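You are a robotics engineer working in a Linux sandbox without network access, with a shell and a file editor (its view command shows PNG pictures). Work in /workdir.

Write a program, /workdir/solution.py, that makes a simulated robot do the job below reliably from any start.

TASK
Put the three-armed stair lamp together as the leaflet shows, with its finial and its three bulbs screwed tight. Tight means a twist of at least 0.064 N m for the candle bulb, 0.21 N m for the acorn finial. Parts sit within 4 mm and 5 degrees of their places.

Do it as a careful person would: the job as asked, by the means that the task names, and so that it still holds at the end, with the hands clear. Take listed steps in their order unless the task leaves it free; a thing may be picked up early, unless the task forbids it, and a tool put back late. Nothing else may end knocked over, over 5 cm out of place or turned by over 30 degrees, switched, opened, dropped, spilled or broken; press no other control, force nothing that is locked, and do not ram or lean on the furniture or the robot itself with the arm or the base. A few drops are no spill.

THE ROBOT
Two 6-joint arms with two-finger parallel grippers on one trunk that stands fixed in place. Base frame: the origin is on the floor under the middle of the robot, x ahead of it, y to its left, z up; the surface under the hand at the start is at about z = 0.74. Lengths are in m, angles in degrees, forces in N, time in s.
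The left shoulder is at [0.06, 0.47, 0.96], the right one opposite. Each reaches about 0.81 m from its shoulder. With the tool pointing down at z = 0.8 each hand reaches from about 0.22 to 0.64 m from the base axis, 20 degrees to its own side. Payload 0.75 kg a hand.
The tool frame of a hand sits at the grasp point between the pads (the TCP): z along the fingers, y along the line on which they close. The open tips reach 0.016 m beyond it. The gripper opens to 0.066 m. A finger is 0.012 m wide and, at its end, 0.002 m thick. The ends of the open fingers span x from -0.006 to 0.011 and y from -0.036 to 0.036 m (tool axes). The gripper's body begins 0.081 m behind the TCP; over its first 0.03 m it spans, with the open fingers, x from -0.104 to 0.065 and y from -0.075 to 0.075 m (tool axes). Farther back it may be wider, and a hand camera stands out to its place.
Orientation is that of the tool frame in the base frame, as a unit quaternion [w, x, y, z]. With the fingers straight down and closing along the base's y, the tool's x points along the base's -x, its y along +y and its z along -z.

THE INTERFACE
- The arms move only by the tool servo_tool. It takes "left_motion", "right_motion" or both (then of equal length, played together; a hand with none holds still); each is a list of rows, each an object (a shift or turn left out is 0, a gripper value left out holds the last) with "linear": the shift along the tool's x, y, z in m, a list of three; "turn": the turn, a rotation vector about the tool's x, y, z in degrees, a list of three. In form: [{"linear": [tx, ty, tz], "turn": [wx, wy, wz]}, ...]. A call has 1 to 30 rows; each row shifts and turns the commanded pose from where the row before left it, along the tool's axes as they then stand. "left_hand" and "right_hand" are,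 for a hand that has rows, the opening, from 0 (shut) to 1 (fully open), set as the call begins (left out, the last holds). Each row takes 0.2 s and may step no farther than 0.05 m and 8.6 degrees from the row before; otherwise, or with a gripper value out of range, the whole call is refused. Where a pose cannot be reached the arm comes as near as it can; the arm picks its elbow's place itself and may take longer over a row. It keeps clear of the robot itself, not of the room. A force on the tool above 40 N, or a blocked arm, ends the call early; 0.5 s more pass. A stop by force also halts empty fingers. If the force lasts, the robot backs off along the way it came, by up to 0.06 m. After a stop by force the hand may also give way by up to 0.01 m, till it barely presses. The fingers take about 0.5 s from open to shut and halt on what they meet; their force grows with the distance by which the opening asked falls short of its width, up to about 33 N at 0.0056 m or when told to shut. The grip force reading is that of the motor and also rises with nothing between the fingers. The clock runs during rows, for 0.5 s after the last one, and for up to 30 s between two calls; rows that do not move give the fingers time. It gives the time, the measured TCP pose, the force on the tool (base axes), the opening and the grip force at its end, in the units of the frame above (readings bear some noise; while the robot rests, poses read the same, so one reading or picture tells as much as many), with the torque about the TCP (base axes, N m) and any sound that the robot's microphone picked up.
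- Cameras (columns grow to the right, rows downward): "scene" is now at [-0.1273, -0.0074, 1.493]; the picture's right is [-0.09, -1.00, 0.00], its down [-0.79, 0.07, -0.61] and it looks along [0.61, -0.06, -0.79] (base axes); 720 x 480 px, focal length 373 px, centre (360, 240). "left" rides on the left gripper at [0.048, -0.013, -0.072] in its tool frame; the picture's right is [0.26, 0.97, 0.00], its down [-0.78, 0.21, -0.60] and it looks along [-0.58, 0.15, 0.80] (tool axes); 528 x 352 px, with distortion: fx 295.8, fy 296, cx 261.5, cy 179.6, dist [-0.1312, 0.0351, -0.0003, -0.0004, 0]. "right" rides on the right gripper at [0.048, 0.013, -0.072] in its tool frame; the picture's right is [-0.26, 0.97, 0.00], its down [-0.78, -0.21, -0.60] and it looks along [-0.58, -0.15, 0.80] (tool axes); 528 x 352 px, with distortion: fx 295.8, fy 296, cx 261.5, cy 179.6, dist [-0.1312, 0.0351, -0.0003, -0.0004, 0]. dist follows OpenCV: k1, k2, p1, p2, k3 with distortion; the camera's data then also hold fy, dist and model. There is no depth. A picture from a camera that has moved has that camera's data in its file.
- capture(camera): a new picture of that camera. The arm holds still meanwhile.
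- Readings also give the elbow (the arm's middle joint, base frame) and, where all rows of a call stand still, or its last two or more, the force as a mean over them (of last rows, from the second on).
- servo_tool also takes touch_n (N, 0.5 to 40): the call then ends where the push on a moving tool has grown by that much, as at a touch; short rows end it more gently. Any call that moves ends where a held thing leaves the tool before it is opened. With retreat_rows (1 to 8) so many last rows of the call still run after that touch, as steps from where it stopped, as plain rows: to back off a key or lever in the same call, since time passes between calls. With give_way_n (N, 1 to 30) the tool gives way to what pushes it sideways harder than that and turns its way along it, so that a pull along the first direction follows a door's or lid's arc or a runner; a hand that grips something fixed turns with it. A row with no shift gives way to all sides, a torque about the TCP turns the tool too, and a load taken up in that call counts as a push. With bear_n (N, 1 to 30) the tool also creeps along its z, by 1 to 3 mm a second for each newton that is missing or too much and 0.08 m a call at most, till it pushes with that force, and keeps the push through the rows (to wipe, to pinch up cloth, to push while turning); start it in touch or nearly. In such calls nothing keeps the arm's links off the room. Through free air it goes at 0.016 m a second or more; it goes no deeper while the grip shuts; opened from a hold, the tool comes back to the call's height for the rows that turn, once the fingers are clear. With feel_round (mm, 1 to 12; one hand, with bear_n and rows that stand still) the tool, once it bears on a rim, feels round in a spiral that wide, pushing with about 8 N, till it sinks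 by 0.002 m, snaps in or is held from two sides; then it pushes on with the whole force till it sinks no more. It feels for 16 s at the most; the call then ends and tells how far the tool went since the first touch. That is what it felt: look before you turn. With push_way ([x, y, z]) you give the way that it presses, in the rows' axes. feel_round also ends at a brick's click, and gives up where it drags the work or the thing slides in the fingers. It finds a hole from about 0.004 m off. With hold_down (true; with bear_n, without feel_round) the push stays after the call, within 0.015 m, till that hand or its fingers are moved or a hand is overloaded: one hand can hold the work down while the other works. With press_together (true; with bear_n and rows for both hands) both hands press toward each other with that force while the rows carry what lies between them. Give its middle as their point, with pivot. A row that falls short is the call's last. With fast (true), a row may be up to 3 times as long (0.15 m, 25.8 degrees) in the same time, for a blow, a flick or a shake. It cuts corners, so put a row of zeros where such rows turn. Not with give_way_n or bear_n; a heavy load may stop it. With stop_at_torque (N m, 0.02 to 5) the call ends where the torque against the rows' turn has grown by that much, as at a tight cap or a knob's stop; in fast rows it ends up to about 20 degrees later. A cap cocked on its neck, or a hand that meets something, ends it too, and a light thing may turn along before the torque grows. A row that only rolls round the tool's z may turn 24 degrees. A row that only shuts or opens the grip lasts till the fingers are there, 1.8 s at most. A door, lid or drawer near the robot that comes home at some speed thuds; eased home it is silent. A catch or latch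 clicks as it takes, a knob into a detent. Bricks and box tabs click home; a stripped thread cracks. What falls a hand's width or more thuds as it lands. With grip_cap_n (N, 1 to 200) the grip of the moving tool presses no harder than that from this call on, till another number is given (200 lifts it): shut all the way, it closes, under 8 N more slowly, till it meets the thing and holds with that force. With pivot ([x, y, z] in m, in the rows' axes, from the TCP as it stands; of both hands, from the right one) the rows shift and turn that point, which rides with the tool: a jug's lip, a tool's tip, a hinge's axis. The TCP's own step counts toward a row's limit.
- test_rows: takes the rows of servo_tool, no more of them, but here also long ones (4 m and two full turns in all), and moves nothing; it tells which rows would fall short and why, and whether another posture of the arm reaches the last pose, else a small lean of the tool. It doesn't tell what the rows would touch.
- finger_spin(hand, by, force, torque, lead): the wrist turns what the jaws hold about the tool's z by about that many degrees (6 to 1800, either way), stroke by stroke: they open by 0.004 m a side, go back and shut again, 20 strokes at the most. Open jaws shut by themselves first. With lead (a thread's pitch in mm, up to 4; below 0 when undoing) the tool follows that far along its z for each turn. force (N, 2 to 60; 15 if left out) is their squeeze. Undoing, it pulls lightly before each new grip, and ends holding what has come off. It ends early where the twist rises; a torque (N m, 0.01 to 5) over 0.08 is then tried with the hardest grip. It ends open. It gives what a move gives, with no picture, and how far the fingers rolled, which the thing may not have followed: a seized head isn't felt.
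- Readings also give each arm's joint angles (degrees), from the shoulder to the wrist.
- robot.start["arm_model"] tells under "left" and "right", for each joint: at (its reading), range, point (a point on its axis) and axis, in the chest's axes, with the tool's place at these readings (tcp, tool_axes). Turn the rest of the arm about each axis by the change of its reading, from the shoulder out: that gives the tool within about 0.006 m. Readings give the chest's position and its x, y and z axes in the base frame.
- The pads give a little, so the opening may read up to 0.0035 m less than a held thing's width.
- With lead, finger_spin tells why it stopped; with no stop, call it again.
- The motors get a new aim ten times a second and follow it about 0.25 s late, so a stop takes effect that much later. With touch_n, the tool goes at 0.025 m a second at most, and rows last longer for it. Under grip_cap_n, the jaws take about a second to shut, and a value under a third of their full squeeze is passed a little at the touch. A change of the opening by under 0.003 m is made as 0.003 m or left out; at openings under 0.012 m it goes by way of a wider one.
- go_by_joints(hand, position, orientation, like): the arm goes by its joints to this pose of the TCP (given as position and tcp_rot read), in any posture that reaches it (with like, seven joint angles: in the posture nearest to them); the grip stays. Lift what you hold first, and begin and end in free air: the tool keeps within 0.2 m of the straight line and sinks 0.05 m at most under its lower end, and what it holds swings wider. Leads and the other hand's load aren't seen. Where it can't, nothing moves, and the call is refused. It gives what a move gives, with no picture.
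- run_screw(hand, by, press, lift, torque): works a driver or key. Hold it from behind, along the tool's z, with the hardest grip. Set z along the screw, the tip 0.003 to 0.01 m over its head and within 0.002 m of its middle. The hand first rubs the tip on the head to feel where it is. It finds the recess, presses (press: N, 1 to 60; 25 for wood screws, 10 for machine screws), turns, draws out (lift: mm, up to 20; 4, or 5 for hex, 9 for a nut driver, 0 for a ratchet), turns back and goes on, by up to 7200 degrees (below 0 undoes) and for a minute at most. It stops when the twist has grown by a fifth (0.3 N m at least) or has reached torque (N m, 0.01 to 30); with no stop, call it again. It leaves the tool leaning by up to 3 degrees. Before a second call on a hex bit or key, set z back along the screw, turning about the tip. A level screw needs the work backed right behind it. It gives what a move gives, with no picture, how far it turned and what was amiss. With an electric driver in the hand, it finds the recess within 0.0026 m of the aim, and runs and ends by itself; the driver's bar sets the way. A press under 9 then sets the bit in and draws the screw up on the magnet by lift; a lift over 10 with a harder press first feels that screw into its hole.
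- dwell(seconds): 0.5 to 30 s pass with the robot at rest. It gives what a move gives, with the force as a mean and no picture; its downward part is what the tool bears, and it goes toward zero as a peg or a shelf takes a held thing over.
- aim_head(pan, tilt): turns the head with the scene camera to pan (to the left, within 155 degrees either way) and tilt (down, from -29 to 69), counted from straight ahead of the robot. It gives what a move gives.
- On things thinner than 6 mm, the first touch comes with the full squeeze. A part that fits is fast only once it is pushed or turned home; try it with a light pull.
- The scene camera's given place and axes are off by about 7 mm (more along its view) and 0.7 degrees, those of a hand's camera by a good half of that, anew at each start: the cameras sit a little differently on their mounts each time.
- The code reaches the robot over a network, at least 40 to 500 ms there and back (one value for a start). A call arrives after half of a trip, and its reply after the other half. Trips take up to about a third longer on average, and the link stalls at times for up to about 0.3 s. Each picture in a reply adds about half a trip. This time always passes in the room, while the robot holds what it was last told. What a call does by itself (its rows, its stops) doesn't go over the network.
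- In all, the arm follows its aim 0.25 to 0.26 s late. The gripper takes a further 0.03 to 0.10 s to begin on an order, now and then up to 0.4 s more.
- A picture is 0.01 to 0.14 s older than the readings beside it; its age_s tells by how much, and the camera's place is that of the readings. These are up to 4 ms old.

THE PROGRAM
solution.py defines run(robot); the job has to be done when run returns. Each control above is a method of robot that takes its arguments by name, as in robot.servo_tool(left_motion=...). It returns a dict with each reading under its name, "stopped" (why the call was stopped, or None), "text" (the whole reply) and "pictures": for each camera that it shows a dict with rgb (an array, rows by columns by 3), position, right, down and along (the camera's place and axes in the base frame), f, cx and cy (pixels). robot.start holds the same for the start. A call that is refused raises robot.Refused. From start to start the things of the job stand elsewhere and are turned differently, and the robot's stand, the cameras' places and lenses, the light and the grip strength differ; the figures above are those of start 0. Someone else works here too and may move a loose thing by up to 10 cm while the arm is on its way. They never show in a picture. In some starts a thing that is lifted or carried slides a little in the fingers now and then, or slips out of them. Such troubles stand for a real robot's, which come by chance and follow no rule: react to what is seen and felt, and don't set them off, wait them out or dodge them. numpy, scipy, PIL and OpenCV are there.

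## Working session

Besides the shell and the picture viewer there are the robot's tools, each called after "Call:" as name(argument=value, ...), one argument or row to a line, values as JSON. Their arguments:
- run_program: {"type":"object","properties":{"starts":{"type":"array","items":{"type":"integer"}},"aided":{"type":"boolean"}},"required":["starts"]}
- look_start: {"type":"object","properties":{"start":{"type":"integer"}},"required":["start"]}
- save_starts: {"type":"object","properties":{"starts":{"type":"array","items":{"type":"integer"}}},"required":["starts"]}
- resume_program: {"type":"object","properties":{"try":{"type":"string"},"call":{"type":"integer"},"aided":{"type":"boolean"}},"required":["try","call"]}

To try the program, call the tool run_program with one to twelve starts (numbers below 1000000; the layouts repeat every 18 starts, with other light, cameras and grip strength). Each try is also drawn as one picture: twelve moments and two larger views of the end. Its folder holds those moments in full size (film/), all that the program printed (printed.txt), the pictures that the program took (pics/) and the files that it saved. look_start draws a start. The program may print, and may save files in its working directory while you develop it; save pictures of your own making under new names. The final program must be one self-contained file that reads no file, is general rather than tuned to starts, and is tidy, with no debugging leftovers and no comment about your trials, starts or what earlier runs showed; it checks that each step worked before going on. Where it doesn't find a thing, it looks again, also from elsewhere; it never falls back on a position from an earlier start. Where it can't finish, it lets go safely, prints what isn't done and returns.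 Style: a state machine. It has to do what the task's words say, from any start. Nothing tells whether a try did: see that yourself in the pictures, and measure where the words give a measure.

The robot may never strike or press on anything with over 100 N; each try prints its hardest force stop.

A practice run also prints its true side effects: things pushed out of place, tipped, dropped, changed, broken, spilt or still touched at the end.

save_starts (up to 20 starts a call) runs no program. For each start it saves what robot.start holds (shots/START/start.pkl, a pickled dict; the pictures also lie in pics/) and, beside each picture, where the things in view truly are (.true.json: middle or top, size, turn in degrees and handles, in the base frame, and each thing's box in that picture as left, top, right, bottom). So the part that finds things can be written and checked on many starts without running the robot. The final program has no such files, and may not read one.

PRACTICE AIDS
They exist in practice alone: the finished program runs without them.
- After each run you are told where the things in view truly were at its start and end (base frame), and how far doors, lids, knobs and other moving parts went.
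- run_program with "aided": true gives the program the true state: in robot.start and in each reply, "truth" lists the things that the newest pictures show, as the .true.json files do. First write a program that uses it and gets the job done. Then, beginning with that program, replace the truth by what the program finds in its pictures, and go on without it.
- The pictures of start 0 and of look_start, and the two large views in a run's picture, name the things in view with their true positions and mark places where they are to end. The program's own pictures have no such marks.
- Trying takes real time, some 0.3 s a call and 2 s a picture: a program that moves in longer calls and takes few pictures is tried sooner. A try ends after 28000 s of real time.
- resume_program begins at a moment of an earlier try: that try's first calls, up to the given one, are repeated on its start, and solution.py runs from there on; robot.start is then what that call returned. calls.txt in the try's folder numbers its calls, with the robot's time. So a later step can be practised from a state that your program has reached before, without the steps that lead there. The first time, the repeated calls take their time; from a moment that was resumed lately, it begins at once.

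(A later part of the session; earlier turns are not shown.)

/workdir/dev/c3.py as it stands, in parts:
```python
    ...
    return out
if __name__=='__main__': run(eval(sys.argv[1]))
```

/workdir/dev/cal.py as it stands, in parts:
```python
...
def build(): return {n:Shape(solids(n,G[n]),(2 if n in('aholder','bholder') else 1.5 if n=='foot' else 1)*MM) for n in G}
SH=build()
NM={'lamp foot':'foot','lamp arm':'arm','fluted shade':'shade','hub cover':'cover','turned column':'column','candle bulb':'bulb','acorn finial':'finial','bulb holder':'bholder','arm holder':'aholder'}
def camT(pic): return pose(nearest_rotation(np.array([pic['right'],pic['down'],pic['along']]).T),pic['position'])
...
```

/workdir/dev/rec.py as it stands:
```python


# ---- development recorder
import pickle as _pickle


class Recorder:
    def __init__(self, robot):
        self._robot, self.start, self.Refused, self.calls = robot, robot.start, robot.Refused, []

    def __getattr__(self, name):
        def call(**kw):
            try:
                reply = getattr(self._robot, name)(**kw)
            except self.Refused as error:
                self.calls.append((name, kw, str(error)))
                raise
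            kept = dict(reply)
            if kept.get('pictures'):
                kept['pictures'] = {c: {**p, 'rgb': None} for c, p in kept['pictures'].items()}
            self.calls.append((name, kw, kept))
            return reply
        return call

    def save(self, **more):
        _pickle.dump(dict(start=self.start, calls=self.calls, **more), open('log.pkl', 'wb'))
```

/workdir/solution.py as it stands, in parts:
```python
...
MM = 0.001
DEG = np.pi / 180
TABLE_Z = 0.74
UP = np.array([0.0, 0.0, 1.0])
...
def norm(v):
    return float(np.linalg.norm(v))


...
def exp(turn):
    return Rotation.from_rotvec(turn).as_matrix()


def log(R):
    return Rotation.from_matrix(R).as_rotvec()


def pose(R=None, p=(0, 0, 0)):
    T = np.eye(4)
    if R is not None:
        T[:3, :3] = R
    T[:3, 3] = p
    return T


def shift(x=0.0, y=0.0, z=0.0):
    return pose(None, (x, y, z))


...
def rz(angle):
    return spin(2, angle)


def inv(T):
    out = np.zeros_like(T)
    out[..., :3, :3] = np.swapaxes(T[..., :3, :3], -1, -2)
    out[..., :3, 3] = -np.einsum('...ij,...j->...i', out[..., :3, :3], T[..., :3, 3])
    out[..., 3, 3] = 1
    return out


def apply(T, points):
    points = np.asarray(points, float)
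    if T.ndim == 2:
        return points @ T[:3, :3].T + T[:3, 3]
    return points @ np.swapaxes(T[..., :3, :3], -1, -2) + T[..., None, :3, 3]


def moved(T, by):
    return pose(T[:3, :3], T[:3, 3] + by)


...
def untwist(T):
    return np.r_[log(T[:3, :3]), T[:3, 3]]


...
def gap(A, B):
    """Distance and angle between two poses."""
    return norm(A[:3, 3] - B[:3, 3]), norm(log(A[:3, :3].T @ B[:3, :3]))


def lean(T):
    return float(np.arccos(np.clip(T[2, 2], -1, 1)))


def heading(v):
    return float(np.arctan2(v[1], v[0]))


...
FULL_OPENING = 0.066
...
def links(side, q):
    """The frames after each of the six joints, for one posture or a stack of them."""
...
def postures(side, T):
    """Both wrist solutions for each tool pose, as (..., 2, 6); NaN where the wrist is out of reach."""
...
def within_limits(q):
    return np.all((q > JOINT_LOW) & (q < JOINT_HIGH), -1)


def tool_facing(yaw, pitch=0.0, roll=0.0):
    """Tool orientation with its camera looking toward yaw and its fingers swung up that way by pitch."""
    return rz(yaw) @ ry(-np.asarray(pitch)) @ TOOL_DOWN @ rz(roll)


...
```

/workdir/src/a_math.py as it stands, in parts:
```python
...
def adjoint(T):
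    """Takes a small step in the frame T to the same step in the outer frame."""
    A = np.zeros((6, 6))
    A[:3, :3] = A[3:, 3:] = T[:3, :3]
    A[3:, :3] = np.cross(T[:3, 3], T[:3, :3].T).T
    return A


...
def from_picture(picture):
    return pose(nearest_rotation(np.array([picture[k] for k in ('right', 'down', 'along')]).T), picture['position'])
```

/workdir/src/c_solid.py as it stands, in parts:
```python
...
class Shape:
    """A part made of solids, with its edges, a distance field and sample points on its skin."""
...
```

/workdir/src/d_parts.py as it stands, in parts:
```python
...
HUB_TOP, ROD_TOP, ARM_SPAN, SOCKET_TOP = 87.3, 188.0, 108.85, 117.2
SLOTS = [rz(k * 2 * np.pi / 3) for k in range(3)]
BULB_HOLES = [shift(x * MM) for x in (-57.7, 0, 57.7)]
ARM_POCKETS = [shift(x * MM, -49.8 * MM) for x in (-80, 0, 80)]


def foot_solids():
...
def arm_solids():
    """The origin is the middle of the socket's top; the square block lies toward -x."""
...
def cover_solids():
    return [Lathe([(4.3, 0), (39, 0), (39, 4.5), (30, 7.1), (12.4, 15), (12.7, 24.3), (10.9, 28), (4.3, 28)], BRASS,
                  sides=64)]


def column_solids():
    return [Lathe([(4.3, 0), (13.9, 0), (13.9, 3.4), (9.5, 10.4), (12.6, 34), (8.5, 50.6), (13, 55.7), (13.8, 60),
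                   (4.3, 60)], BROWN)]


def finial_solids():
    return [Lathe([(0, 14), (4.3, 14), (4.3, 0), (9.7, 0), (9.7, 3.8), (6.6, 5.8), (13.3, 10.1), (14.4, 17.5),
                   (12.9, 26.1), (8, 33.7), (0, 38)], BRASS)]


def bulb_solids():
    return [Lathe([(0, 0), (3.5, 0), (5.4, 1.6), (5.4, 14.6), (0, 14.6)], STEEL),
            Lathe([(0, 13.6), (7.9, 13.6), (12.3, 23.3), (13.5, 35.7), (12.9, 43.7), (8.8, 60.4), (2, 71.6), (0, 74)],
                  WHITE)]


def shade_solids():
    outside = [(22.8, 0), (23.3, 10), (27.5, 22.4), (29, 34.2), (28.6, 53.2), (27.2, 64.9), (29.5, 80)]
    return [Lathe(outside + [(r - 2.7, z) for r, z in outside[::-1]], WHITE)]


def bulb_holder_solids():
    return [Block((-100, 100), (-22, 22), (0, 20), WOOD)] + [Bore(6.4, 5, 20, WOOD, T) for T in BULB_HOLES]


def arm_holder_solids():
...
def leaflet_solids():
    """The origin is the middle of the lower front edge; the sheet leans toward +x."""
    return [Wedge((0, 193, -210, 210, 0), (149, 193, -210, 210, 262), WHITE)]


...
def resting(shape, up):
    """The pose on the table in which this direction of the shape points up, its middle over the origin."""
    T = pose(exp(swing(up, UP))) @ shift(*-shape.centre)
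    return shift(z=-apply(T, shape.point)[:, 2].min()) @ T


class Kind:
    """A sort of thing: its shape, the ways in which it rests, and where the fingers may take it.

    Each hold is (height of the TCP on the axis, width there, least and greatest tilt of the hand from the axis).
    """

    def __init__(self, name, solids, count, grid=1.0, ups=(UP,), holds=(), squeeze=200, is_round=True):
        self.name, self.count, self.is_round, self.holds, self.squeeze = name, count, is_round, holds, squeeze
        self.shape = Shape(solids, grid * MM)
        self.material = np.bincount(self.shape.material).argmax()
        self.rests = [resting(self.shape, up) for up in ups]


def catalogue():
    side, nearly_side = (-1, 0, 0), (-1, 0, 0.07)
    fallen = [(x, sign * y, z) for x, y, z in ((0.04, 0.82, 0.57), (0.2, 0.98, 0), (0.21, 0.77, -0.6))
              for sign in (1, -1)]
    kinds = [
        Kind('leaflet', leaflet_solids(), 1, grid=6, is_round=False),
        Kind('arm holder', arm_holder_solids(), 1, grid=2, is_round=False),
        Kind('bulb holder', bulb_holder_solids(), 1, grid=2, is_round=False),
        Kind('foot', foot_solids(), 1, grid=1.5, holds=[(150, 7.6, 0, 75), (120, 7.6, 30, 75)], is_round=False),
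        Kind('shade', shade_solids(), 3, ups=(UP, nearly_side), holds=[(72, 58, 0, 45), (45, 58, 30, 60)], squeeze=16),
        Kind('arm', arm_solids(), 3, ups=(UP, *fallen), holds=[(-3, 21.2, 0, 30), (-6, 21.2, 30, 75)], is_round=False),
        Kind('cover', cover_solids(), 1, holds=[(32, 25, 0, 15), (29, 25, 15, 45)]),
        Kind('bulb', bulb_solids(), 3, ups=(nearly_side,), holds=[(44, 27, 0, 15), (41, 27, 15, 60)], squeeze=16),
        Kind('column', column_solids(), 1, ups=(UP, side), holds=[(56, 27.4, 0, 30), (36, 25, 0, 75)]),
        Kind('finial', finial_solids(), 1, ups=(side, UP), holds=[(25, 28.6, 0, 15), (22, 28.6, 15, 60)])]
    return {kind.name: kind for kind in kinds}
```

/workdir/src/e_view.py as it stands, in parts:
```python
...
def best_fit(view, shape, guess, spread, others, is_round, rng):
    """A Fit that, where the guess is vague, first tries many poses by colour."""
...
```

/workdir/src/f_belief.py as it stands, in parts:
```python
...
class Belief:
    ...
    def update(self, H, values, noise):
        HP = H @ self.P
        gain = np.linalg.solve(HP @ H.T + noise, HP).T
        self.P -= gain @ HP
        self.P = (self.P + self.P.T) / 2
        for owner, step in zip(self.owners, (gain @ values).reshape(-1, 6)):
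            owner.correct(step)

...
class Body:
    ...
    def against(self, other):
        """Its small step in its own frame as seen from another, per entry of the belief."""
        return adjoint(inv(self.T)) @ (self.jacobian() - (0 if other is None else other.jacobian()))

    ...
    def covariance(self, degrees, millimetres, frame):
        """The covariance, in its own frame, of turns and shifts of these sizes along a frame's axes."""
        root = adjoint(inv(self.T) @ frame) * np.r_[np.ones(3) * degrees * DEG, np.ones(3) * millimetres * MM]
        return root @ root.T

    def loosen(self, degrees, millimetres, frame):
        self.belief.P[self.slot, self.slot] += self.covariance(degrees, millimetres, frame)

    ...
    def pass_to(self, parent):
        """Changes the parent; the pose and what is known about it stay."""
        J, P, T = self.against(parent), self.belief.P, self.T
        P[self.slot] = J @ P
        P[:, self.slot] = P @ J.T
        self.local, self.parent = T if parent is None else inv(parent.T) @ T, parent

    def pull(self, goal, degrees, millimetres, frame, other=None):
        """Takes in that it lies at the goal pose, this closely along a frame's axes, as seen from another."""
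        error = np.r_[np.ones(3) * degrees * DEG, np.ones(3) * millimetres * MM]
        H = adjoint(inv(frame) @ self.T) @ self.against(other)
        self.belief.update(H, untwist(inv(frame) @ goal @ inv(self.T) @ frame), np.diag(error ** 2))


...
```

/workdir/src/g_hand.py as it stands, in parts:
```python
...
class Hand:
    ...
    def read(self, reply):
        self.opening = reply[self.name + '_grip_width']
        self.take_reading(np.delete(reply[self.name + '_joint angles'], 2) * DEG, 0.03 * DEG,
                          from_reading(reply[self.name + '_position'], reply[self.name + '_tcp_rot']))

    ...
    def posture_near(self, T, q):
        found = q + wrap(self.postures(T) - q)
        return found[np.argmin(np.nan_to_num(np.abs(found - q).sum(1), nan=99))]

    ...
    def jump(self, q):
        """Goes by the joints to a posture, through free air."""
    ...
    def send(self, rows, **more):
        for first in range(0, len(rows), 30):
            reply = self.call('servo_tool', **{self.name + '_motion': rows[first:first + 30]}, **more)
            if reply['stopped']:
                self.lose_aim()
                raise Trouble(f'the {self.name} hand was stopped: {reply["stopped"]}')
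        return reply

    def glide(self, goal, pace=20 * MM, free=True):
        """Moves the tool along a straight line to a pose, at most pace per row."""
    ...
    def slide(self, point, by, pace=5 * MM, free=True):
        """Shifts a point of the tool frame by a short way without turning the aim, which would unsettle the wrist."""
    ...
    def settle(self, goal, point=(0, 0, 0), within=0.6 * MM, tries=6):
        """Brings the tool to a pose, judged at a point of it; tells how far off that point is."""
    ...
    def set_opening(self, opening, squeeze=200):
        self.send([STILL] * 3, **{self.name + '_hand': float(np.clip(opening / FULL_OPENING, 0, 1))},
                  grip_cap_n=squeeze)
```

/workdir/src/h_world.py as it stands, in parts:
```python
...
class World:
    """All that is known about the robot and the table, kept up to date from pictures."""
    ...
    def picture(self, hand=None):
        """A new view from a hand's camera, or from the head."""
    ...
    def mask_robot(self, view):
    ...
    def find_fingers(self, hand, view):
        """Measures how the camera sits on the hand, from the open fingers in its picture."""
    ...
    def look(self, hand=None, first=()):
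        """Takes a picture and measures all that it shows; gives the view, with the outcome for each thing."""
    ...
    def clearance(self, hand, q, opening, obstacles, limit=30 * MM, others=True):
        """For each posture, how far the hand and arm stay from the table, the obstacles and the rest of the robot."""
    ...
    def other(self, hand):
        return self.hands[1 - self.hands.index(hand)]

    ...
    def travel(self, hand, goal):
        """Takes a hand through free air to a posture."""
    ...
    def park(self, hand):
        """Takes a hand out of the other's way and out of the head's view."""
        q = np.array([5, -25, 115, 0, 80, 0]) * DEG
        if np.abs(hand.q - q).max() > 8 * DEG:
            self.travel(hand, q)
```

```bash
cd /workdir && python3 - <<'E'
s=open('src/d_parts.py').read()
a=s.index('class Kind:'); s=s[:a]+'''class Kind:
    """A sort of thing: its shape, the ways in which it rests, and the grasps that suit it.

    Each hold gives a height on the thing's axis, how far beyond the TCP that point lies, the width there (all mm),
    and the least and greatest tilt of the hand from the axis (degrees).
    """

    def __init__(self, name, solids, count, grid=1.0, ups=(UP,), holds=(), squeeze=200, is_round=True):
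        self.name, self.count, self.is_round, self.squeeze = name, count, is_round, squeeze
        self.shape = Shape(solids, grid * MM)
        self.material = np.bincount(self.shape.material).argmax()
        self.rests = [resting(self.shape, up) for up in ups]
        rows = np.array([(height * MM, depth * MM, width * MM, pitch * DEG, yaw * DEG)
                         for height, depth, width, least, most in holds
                         for pitch in np.arange(-75, 76, 7.5) if least <= abs(pitch) <= most
                         for yaw in np.arange(YAWS) * 360 / YAWS]).reshape(-1, 5)
        self.height, self.depth, self.width, self.pitch, self.yaw = rows.T
        self.grasps = tool_facing(self.yaw, self.pitch)
        self.grasps[:, :3, 3] = np.outer(self.height, UP) - self.depth[:, None] * self.grasps[:, :3, 2]


def catalogue():
    side, nearly_side = (-1, 0, 0), (-1, 0, 0.07)
    fallen = [(x, sign * y, z) for x, y, z in ((0.04, 0.82, 0.57), (0.2, 0.98, 0), (0.21, 0.77, -0.6))
              for sign in (1, -1)]
    kinds = [
        Kind('leaflet', leaflet_solids(), 1, grid=6, is_round=False),
        Kind('arm holder', arm_holder_solids(), 1, grid=2, is_round=False),
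        Kind('bulb holder', bulb_holder_solids(), 1, grid=2, is_round=False),
        Kind('foot', foot_solids(), 1, grid=1.5, holds=[(150, 5, 7.6, 0, 60)], is_round=False),
        Kind('shade', shade_solids(), 3, ups=(UP, nearly_side), holds=[(66, 4, 58, 0, 45), (45, 4, 58, 30, 60)],
             squeeze=16),
        Kind('arm', arm_solids(), 3, ups=(UP, *fallen), holds=[(-10, 7, 21.2, 0, 75)], is_round=False),
        Kind('cover', cover_solids(), 1, holds=[(23, 9.5, 25, 0, 45)]),
        Kind('bulb', bulb_solids(), 3, ups=(nearly_side,), holds=[(36, 9, 27, 0, 75)], squeeze=16),
        Kind('column', column_solids(), 1, ups=(UP, side), holds=[(48, 2, 27, 0, 30), (34, 9, 25, 30, 75)]),
        Kind('finial', finial_solids(), 1, ups=(side, UP), holds=[(18, 9, 28.6, 0, 75)])]
    return {kind.name: kind for kind in kinds}
'''
s=s.replace('''ARM_POCKETS = [shift(x * MM, -49.8 * MM) for x in (-80, 0, 80)]
''','''ARM_POCKETS = [shift(x * MM, -49.8 * MM) for x in (-80, 0, 80)]
YAWS = 24
''')
open('src/d_parts.py','w').write(s)
E
cat > src/j_plan.py <<'E'


# ---------------------------------------------------------------- choosing grasps

STANDOFF = 50 * MM


class Place:
    """Where a thing is, or is to be: a pose on a parent, which it enters from above by depth."""

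    def __init__(self, local, parent=None, depth=0.0, peg=(0, 0, 0)):
        self.local, self.parent, self.depth, self.peg = local, parent, depth, np.array(peg, float)

    @property
    def T(self):
        return self.local if self.parent is None else self.parent.T @ self.local


def opening_for(width):
    return min(FULL_OPENING, width + 22 * MM)


def strain(q):
    """How awkward postures are for fine work: stretched out, with a straight wrist, or twisted."""
    stretched, straight = np.maximum(55 * DEG - q[..., 2], 0), np.maximum(28 * DEG - np.abs(q[..., 4]), 0)
    cost = (stretched / (14 * DEG)) ** 2 + (straight / (8 * DEG)) ** 2 + 2 * (q[..., 4] < 0)
    cost += (q[..., 3] / (90 * DEG)) ** 2 + 0.3 * (q[..., 5] / np.pi) ** 2
    return np.where(within_limits(q) & (np.abs(q[..., 4]) > 12 * DEG), cost, np.inf)


def upright_frame(thing, T):
    """The pose of a round thing spun so that its y axis is level; that of another thing as it is."""
    if not thing.kind.is_round or abs(T[2, 2]) > 0.9:
        return T
    return T @ rz(np.arctan2(-T[2, 1], -T[2, 0]))


class Access:
    """The cost, for one hand, of each grasp of a thing at a place, with the posture that it takes."""

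    def __init__(self, world, hand, thing, place, obstacles, allowed=None):
        kind = thing.kind
        self.hand, self.place, self.frame = hand, place, upright_frame(thing, place.T)
        at = self.frame @ kind.grasps
        poses = np.stack([at, shift(z=place.depth + 25 * MM) @ at, at @ shift(z=-STANDOFF)])
        q = hand.postures(poses)
        steady = np.abs(q - q[0]).max((0, 3)) < 45 * DEG
        cost = np.where(steady, strain(q).max(0), np.inf)
        branch, rows = np.argmin(cost, 1), np.arange(len(at))
        q, self.cost = q[:, rows, branch], cost[rows, branch]
        self.q = q[0]
        self.cost[at[:, 2, 2] > -0.15] = np.inf
        if allowed is not None:
            self.cost[~allowed] = np.inf
        for width in np.unique(kind.width):
            for stage in range(3):
                live = np.flatnonzero(np.isfinite(self.cost) & (kind.width == width))
                if not len(live):
                    break
                opening = width + 4 * MM if stage == 1 else opening_for(width)
                room = world.clearance(hand, q[stage, live], opening, obstacles, 12 * MM, others=False)
                self.cost[live] += np.where(room > 1 * MM, ((12 * MM - room) / (8 * MM)) ** 2, np.inf)
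                if stage == 0:
                    room = world.clearance(hand, q[0, live], opening, [(thing.shape, self.frame)], others=False)
                    self.cost[live[room < 1 * MM]] = np.inf

    def tool(self, kind, grasp):
        return self.frame @ kind.grasps[grasp]


class Move:
    """One hand's way to take a thing from one place to another."""

    def __init__(self, kind, source, target):
        self.hand, self.source, self.target = source.hand, source, target
        liking = (kind.pitch / (40 * DEG)) ** 2
        if kind.name == 'arm':
            liking += 3 * (1 + np.cos(kind.yaw))
        if kind.is_round:
            taking, putting = (source.cost + liking).reshape(-1, YAWS), target.cost.reshape(-1, YAWS)
            row = np.argmin(taking.min(1) + putting.min(1))
            self.take, self.put = row * YAWS + np.argmin(taking[row]), row * YAWS + np.argmin(putting[row])
        else:
            self.take = self.put = np.argmin(source.cost + target.cost + liking)
        self.cost = source.cost[self.take] + target.cost[self.put] + liking[self.take]
E
cat > dev/aid.py <<'E'


# ---- development aids
NAMES = {'lamp foot': 'foot', 'lamp arm': 'arm', 'fluted shade': 'shade', 'hub cover': 'cover', 'turned column': 'column',
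         'candle bulb': 'bulb', 'acorn finial': 'finial', 'bulb holder': 'bulb holder', 'arm holder': 'arm holder',
         'leaflet': 'leaflet'}
NOTES = []


def say(*words):
    NOTES.append(('say', len(REC.calls), ' '.join(str(np.round(w, 2)) if isinstance(w, (float, np.ndarray)) else str(w) for w in words)))


def _note(self, view, thing, fit):
    if fit is not None:
        J = thing.against(view.camera)
        c = adjoint(inv(thing.level_frame) @ thing.T)
        NOTES.append(('fit', len(REC.calls), self.things.index(thing), thing.kind.name, fit.support, fit.edges, c @ fit.step,
                      np.sqrt(np.diag(c @ J @ self.belief.P @ J.T @ c.T)), inv(view.T) @ fit.T))


_look = World.look


def _look_noted(self, hand=None, first=()):
    view = _look(self, hand, first)
    NOTES.append(('look', len(REC.calls), hand.name if hand else 'scene', view.T.copy(),
                  [(i, t.kind.name, t.T.copy(), view.outcome.get(t, '-')) for i, t in enumerate(self.things) if t.known],
                  [(h.T.copy(), h.opening, h.offset.value.copy()) for h in self.hands]))
    return view


World.note, World.look = _note, _look_noted


def from_truth(world):
    view = world.picture()
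    world.mask_robot(view)
    for t in REC.calls[-1][2]['truth']:
        name = NAMES.get(t['name'])
        thing = next((x for x in world.all(name) if not x.known), None)
        if thing is None:
            continue
        c, yaw, kind = np.array(t['centre']), t['yaw'] * DEG, thing.kind
        if name == 'leaflet':
            options = [shift(c[0], c[1], TABLE_Z) @ rz(yaw + np.pi / 2) @ kind.rests[0]]
        elif name == 'foot':
            options = [shift(c[0], c[1], TABLE_Z) @ rz(yaw + np.pi / 2) @ kind.rests[0]]
        elif name == 'arm':
            options = [shift(*c) @ rz(yaw) @ pose(r[:3, :3]) @ shift(*-kind.shape.centre) for r in kind.rests
                       if abs(lean(r) / DEG - t['tilt']) < 20]
        elif name in ('bulb', 'finial'):
            options = [shift(c[0], c[1], TABLE_Z) @ rz(yaw + k * np.pi / 12) @ kind.rests[0] for k in range(24)]
        else:
            options = [shift(c[0], c[1], TABLE_Z) @ rz(yaw) @ kind.rests[0]]
        scores = []
        for T in options:
            thing.put(T)
            fit = best_fit(view, kind.shape, T, thing.covariance((.1, .1, 3), (5, 5, 1), thing.level_frame), [], kind.is_round, world.rng) if len(options) > 1 else None
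            scores.append(fit.support if fit else 0)
        thing.put(options[np.argmax(scores)])
        thing.loosen((4, 4, 5) if name == 'arm' else (0.1, 0.1, 15 if name in ('bulb', 'finial') else 1), (3, 3, 1.5 if name == 'arm' else .1), thing.level_frame)
        thing.known = True


def dev_run(robot, main):
    global REC
    import traceback
    np.set_printoptions(precision=2, suppress=True, linewidth=200)
    REC = Recorder(robot)
    try:
        main(REC)
    except Exception:
        say(traceback.format_exc())
        print(traceback.format_exc()[-700:])
    finally:
        REC.save(notes=NOTES)
E
cat > exp/x2.py <<'E'


def glance(w, hand, first):
    v = w.look(hand, first)
    return v


def take(w, thing, move):
    hand, kind, k = move.hand, thing.kind, move.take
    grasp = inv(thing.T) @ move.source.tool(kind, k)
    say('take', kind.name, hand.name, 'pitch', kind.pitch[k] / DEG, 'yaw', kind.yaw[k] / DEG, 'cost', move.cost, move.source.q[k] / DEG)
    w.park(w.other(hand))
    hand.set_opening(opening_for(kind.width[k]))
    w.travel(hand, hand.posture_near(thing.T @ grasp @ shift(z=-STANDOFF), move.source.q[k]))
    glance(w, hand, [thing])
    hand.glide(thing.T @ grasp @ shift(z=-28 * MM))
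    glance(w, hand, [thing])
    say('settle', hand.settle(thing.T @ grasp @ shift(z=-24 * MM), within=1.2 * MM) / MM)
    hand.glide(thing.T @ grasp, 6 * MM)
    glance(w, hand, [thing])
    say('settle', hand.settle(thing.T @ grasp, within=0.9 * MM) / MM, untwist(inv(thing.T @ grasp) @ hand.T) / ([DEG] * 3 + [MM] * 3))
    thing.pass_to(hand)
    hand.load = thing
    hand.set_opening(0, kind.squeeze)
    hand.send([STILL] * 3)
    say('grip', hand.opening / MM, REC.calls[-1][2][hand.name + '_finger_force'])
    point = apply(thing.T, kind.height[k] * UP)
    frame = pose(hand.T[:3, :3], point)
    thing.loosen((2, 0.7, 2), (0.3, 2, 0.3), frame)
    off = apply(inv(hand.T), point)[1]
    thing.pull(moved(thing.T, -off * hand.T[:3, 1]), 1e3, (1e3, 0.2, 1e3), frame, hand)
    glance(w, hand, [thing])
    hand.glide(moved(hand.T, (move.source.place.depth + 25 * MM) * UP), 8 * MM)
    glance(w, hand, [thing])
    say('in hand', untwist(grasp @ thing.local) / ([DEG] * 3 + [MM] * 3), 'sag', hand.sag / DEG, REC.calls[-1][2].get('truth') and '')
    return grasp


def put(w, thing, move):
    hand, kind, k, place = move.hand, thing.kind, move.put, move.target.place
    spin = np.eye(4)
    if kind.is_round:
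        spin = rz(heading((inv(place.T) @ move.target.tool(kind, k) @ thing.local)[:3, 0]))
    goal = lambda h: moved(place.T @ spin @ inv(thing.local), h * UP)
    height = lambda: (apply(thing.T, place.peg) - apply(place.T, place.peg))[2]
    off = lambda: (apply(inv(place.T) @ thing.T, place.peg) - place.peg) / MM
    first = [t for t in (place.parent, thing) if t]
    say('put', kind.name, 'yaw', kind.yaw[k] / DEG, move.target.q[k] / DEG)
    w.travel(hand, hand.posture_near(goal(place.depth + 28 * MM), move.target.q[k]))
    glance(w, hand, first)
    hand.glide(goal(place.depth + 14 * MM))
    glance(w, hand, first)
    peg = lambda: apply(thing.local, place.peg)
    ok = place.depth == 0
    for attempt in range(0 if ok else 6):
        hand.glide(goal(place.depth + 5 * MM), 5 * MM)
        n = len(REC.calls)
        hand.settle(goal(place.depth + 3 * MM), peg())
        glance(w, hand, first)
        hand.settle(goal(place.depth + 3 * MM), peg(), 0.5 * MM)
        say('aligned', off(), gap(goal(0), hand.T)[1] / DEG, 'calls', len(REC.calls) - n)
        hand.slide(peg(), apply(goal(place.depth - 5 * MM), peg()) - apply(hand.T, peg()), 2 * MM, False)
        say('probed', off(), 'depth', place.depth / MM, REC.calls[-1][2][hand.name + '_contact_force'])
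        glance(w, hand, first)
        say('seen', off())
        if height() < place.depth - 2.5 * MM:
            ok = True
            break
        hand.glide(goal(place.depth + 12 * MM), 5 * MM)
        glance(w, hand, first)
    if ok:
        while height() > 14 * MM:
            before = height()
            hand.slide(peg(), apply(goal(max(before - 20 * MM, 8 * MM)), peg()) - apply(hand.T, peg()), 4 * MM, False)
            say('down', off(), REC.calls[-1][2][hand.name + '_contact_force'])
            if height() > before - 2 * MM:
                break
        for extra in (2, 5):
            hand.slide(peg(), apply(goal(-extra * MM), peg()) - apply(hand.T, peg()), 2.5 * MM, False)
            say('seat', off(), REC.calls[-1][2][hand.name + '_contact_force'])
        glance(w, hand, first)
        say('seen', off())
    return ok


def release(w, thing, move):
    hand, kind, place = move.hand, thing.kind, move.target.place
    hand.glide(hand.T, free=False)
    thing.pass_to(place.parent)
    hand.load = None
    hand.set_opening(opening_for(kind.width[move.put]))
    thing.loosen(1.5, 1.5, thing.level_frame)
    glance(w, hand, [thing])
    hand.glide(hand.T @ shift(z=-STANDOFF), 10 * MM)
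    glance(w, hand, [thing])
    d = inv(place.T) @ thing.T
    say('released', d[:3, 3] / MM, log(d[:3, :3]) / DEG, [(t['name'], t['centre'], t['yaw'], t['tilt']) for t in REC.calls[-1][2]['truth'] if norm(t['centre'] - thing.middle) < .02])


def best_move(w, thing, places, source_depth=0.0, allowed=None):
    obstacles = w.obstacles(but=[thing])
    moves = []
    for hand in w.hands:
        source = Access(w, hand, thing, Place(thing.T, depth=source_depth), obstacles, allowed)
        moves += [Move(thing.kind, source, Access(w, hand, thing, p, obstacles, allowed)) for p in places]
    return min(moves, key=lambda m: m.cost)


def begin(robot):
    w = World(robot)
    for hand in w.hands:
        hand.jump(np.array([5, -25, 115, 0, 80, 0]) * DEG)
    w.call('aim_head', pan=0, tilt=50)
    from_truth(w)
    w.look()
    for hand in w.hands:
        for T in (shift(.3, .3 * hand.side, 1.0) @ tool_facing(-hand.side * .5), shift(.36, .16 * hand.side, 1.0) @ tool_facing(-hand.side * .9, .2)):
            w.travel(hand, hand.postures(T)[0])
            v = w.picture(hand)
            say('fingers', w.find_fingers(hand, v), untwist(inv(hand.given_mount) @ hand.camera.local) / ([DEG] * 3 + [MM] * 3))
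            w.look(hand)
            say('offset', hand.offset.value / DEG)
        w.park(hand)
    return w


def main(robot):
    w = begin(robot)
    foot = w.all('foot')[0]
    yaw = heading(foot.T[:3, 0])
    move = best_move(w, foot, [Place(shift(.36, .09, TABLE_Z) @ rz((60 + 120 * k) * DEG)) for k in range(3)])
    take(w, foot, move)
    put(w, foot, move)
    release(w, foot, move)
    foot.pull(shift(*foot.T[:2, 3], TABLE_Z) @ rz(heading(foot.T[:3, 0])), (.1, .1, 1e3), (1e3, 1e3, .1), shift(*foot.T[:3, 3]))
    slots = [Place(T @ shift(ARM_SPAN * MM, 0, SOCKET_TOP * MM), foot, 20.8 * MM, np.array([-88.15, 0, -50.7]) * MM) for T in SLOTS]
    for arm in w.all('arm'):
        move = best_move(w, arm, slots, 22 * MM)
        if not np.isfinite(move.cost):
            say('no move'); continue
        take(w, arm, move)
        if not put(w, arm, move):
            return
        release(w, arm, move)
        slots.remove(move.target.place)
    for name, z in (('cover', HUB_TOP), ('column', HUB_TOP + 28)):
        thing = w.all(name)[0]
        move = best_move(w, thing, [Place(shift(z=z * MM), foot, (ROD_TOP - z) * MM)])
        take(w, thing, move)
        if not put(w, thing, move):
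            return
        release(w, thing, move)
    w.park(move.hand)


def run(robot):
    dev_run(robot, main)
E
cat > build.sh <<'E'
#!/bin/bash
# build.sh [main.py]: development build; without argument the final program
cd /workdir
if [ -n "$1" ]; then cat src/*.py dev/rec.py dev/aid.py "$@" > solution.py; else cat src/*.py > solution.py; fi
python3 -m py_compile solution.py && rm -rf __pycache__
E
chmod +x build.sh; ./build.sh exp/x2.py
cat > dev/mock.py <<'E'
# kinematic stand-in: replays no pictures, only checks that the code runs
import pickle,sys,time,json
exec(open('/workdir/solution.py').read())
class Mock:
    class Refused(Exception): pass
    def __init__(s,n):
        s.start=pickle.load(open(f'/workdir/shots/{n}/start.pkl','rb')); s.last={k:v for k,v in s.start.items() if k!='pictures'}
        t=json.load(open(f'/workdir/shots/{n}/pics/000_scene.true.json')); s.truth=t['things'] if isinstance(t,dict) else t
        s.q={h:np.delete(s.start[h+'_joint angles'],2)*DEG for h in('left','right')}; s.side=dict(left=1,right=-1)
        s.aim={h:s.q[h]-SAG for h in s.q}; s.mount={h:inv(links(s.side[h],s.q[h])[-1])@from_picture(s.start['pictures'][h]) for h in s.q}
    def set(s,h,aim): s.aim[h]=aim; s.q[h]=np.clip(s.q[h],aim+SAG-FRICTION,aim+SAG+FRICTION)
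    def reply(s):
        for h,q in s.q.items():
            T=links(s.side[h],q)[-1]; s.last.update({h+'_position':T[:3,3].round(4),h+'_tcp_rot':np.roll(Rotation.from_matrix(T[:3,:3]).as_quat(),1).round(3),h+'_joint angles':np.insert(q/DEG,2,0).round(1)})
        return dict(s.last)
    def go_by_joints(s,hand,position,orientation,like): s.set(hand,np.delete(like,2)*DEG); return s.reply()
    def aim_head(s,**k): return s.reply()
    def dwell(s,**k): return s.reply()
    def servo_tool(s,**k):
        for h in s.q:
            if h+'_hand' in k: s.last[h+'_grip_width']=k[h+'_hand']*.066 or s.width
            for r in k.get(h+'_motion',[]):
                if norm(r['linear'])>.05 or norm(r.get('turn',0))>8.6: raise s.Refused('row too long')
                T=links(s.side[h],s.aim[h])[-1]@pose(exp(np.array(r.get('turn',[0,0,0]))*DEG),r['linear']); Q=postures(s.side[h],T); s.set(h,Q[np.argmin(np.abs(Q-s.aim[h]).sum(1))])
        return s.reply()
    width=.025
    def capture(s,camera):
        p=dict(s.start['pictures'][camera])
        if camera!='scene':
            T=links(s.side[camera],s.q[camera])[-1]@s.mount[camera]; p.update(position=T[:3,3],right=T[:3,0],down=T[:3,1],along=T[:3,2],rgb=np.zeros_like(p['rgb'])+np.uint8([137,150,124]))
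        return dict(pictures={camera:p},truth=s.truth)
if __name__=='__main__':
    import os; os.chdir('/workdir/tmp'); t=time.time()
    if len(sys.argv)>2: import cProfile,pstats; cProfile.run('run(Mock(int(sys.argv[1])))','p.prof'); pstats.Stats('p.prof').sort_stats('cumtime').print_stats(25)
    else: run(Mock(int(sys.argv[1])))
    for n in NOTES:
        if n[0]=='say': print(n[1],n[2])
    print(time.time()-t)
E
python3 dev/mock.py 1 2>&1 | cut -c1-170 | head -70
```

```text
7 fingers False [ 0.  0.  0.  0. -0.  0.]
8 offset [0. 0. 0. 0. 0. 0.]
10 fingers False [ 0.  0.  0.  0. -0.  0.]
11 offset [0. 0. 0. 0. 0. 0.]
15 fingers False [ 0.  0.  0.  0. -0.  0.]
16 offset [0. 0. 0. 0. 0. 0.]
18 fingers False [ 0.  0.  0.  0. -0.  0.]
19 offset [0. 0. 0. 0. 0. 0.]
21 take foot left pitch 15.0 yaw 270.0 cost 0.18 [ 48.87  42.29  58.09   9.06  67.38 -36.8 ]
28 settle 0.23
30 settle 0.22 [ 0.09 -0.06 -0.05 -0.34 -0.03 -0.42]
32 grip 25.0 0.0
35 in hand [ 0.06 -0.1  -0.03  0.26  0.38 -0.5 ] sag [ 0.01  0.91  0.48 -0.02  0.13  0.03] 
35 put foot yaw 270.0 [54.29 21.39 94.24 -7.88 50.91 28.55]
40 down [0.29 0.39 7.46] [0.1, -0.1, -0.1]
41 seat [-0.03 -0.08 -2.03] [0.1, -0.1, -0.1]
42 seat [ 0.15  0.03 -5.  ] [0.1, -0.1, -0.1]
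43 seen [-0.26 -0.34 -4.44]
48 released [ 0.15  0.03 -5.  ] [-0.04 -0.09 -0.06] []
48 take arm left pitch 0.0 yaw 180.0 cost 0.12 [ 1.91 29.1  98.04  1.38 53.38 95.06]
57 settle 0.35
59 settle 0.35 [ 0.05 -0.07 -0.06 -0.34  0.07 -0.42]
61 grip 25.0 0.0
64 in hand [-0.06 -0.07 -0.06  0.31  0.01 -0.43] sag [ 0.02  0.89  0.51 -0.04  0.07  0.05] 
64 put arm yaw 180.0 [63.   21.3  99.15  0.71 58.8  62.72]
75 aligned [ 0.38 -0.02 23.3 ] 0.36 calls 3
76 probed [ 0.    0.09 15.79] depth 20.8 [0.1, -0.1, -0.1]
77 seen [-0.4   0.06 16.29]
78 down [0.34 0.1  7.51] [0.1, -0.1, -0.1]
79 seat [-0.01 -0.03 -2.01] [0.1, -0.1, -0.1]
80 seat [-0.05  0.01 -5.  ] [0.1, -0.1, -0.1]
81 seen [-0.36 -0.02 -4.51]
86 released [-0.27 -0.94 -5.05] [ 0.01 -0.03 -0.53] []
86 take arm left pitch -7.5 yaw 210.0 cost 0.65 [ 15.79  51.84  54.53   7.57  70.84 119.61]
95 settle 0.41
97 settle 0.41 [ 0.08 -0.07 -0.05 -0.34 -0.06 -0.52]
99 grip 25.0 0.0
102 in hand [-0.03 -0.1  -0.05  0.35  0.21 -0.46] sag [ 0.    0.89  0.53  0.    0.07 -0.02] 
102 put arm yaw 210.0 [ 41.21  29.54  85.31  -5.37  69.42 -46.59]
113 aligned [-0.06  0.04 23.84] 0.28 calls 4
114 probed [-0.02 -0.07 15.76] depth 20.8 [0.1, -0.1, -0.1]
115 seen [-0.4  -0.42 16.37]
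116 down [0.41 0.29 7.43] [0.1, -0.1, -0.1]
117 seat [-0.01 -0.13 -1.94] [0.1, -0.1, -0.1]
118 seat [-0.06  0.03 -5.02] [0.1, -0.1, -0.1]
119 seen [-0.42 -0.2  -4.49]
124 released [ 0.06  0.04 -5.49] [ 0.07  0.01 -0.03] []
124 take arm left pitch -15.0 yaw 210.0 cost 0.96 [  29.42   12.79  129.66  -23.92   29.36 -108.1 ]
131 settle 0.41
133 settle 0.41 [ 0.1  -0.07 -0.08 -0.3  -0.   -0.45]
135 grip 25.0 0.0
138 in hand [-0.03 -0.09 -0.1   0.35  0.22 -0.36] sag [-0.02  0.9   0.52  0.01  0.06  0.02] 
138 put arm yaw 210.0 [  55.28   43.76   60.38   -6.5    61.62 -152.2 ]
151 aligned [-0.01 -0.07 23.83] 0.54 calls 4
152 probed [ 0.08  0.   15.83] depth 20.8 [0.1, -0.1, -0.1]
153 seen [-0.32 -0.33 16.31]
154 down [0.41 0.26 7.55] [0.1, -0.1, -0.1]
155 seat [ 0.05  0.   -1.99] [0.1, -0.1, -0.1]
156 seat [-0.04  0.01 -5.05] [0.1, -0.1, -0.1]
157 seen [-0.42 -0.26 -4.56]
162 released [-0.22  0.5  -5.28] [-0.02  0.03  0.43] []
162 take cover left pitch 0.0 yaw 150.0 cost 0.47 [ 43.49  24.33 114.54   0.72  40.34   6.73]
171 settle 0.37
173 settle 0.36 [ 0.06 -0.08 -0.05 -0.36 -0.03 -0.49]
175 grip 25.0 0.0
178 in hand [-0.09 -0.03 -0.04  0.33 -0.22 -0.51] sag [ 0.01  0.9   0.51 -0.03  0.08  0.01] 
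178 put cover yaw 255.0 [51.49 30.82 81.49  0.71 66.91  6.21]
188 aligned [ -0.08  -0.36 104.2 ] 0.07 calls 2
189 probed [ 0.13  0.36 95.27] depth 100.7 [0.1, -0.1, -0.1]
190 seen [-0.   -0.01 95.7 ]
```

```bash
cd /workdir && wc -l src/*.py dev/*.py exp/*.py && cat build.sh
```

```text
   158 src/a_math.py
    57 src/b_arm.py
   223 src/c_solid.py
   125 src/d_parts.py
   281 src/e_view.py
   117 src/f_belief.py
   211 src/g_hand.py
   259 src/h_world.py
    85 src/j_plan.py
    77 dev/aid.py
    36 dev/base0.py
    46 dev/bot0.py
    48 dev/boxfit.py
    16 dev/c1.py
    15 dev/c2.py
    88 dev/c3.py
     5 dev/c4.py
    34 dev/c5.py
    44 dev/c6.py
    87 dev/cal.py
    16 dev/col0.py
    14 dev/e1.py
    37 dev/e2.py
    50 dev/e3.py
    43 dev/geo.py
    34 dev/k1.py
    41 dev/kin.py
    25 dev/lf.py
    38 dev/mock.py
    15 dev/mont.py
    26 dev/rec.py
    23 dev/x1a.py
    13 dev/x1b.py
     5 dev/x1c.py
     7 dev/x1d.py
    25 exp/x1.py
   157 exp/x2.py
  2581 total
#!/bin/bash
# build.sh [main.py]: development build; without argument the final program
cd /workdir
if [ -n "$1" ]; then cat src/*.py dev/rec.py dev/aid.py "$@" > solution.py; else cat src/*.py > solution.py; fi
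python3 -m py_compile solution.py && rm -rf __pycache__
```

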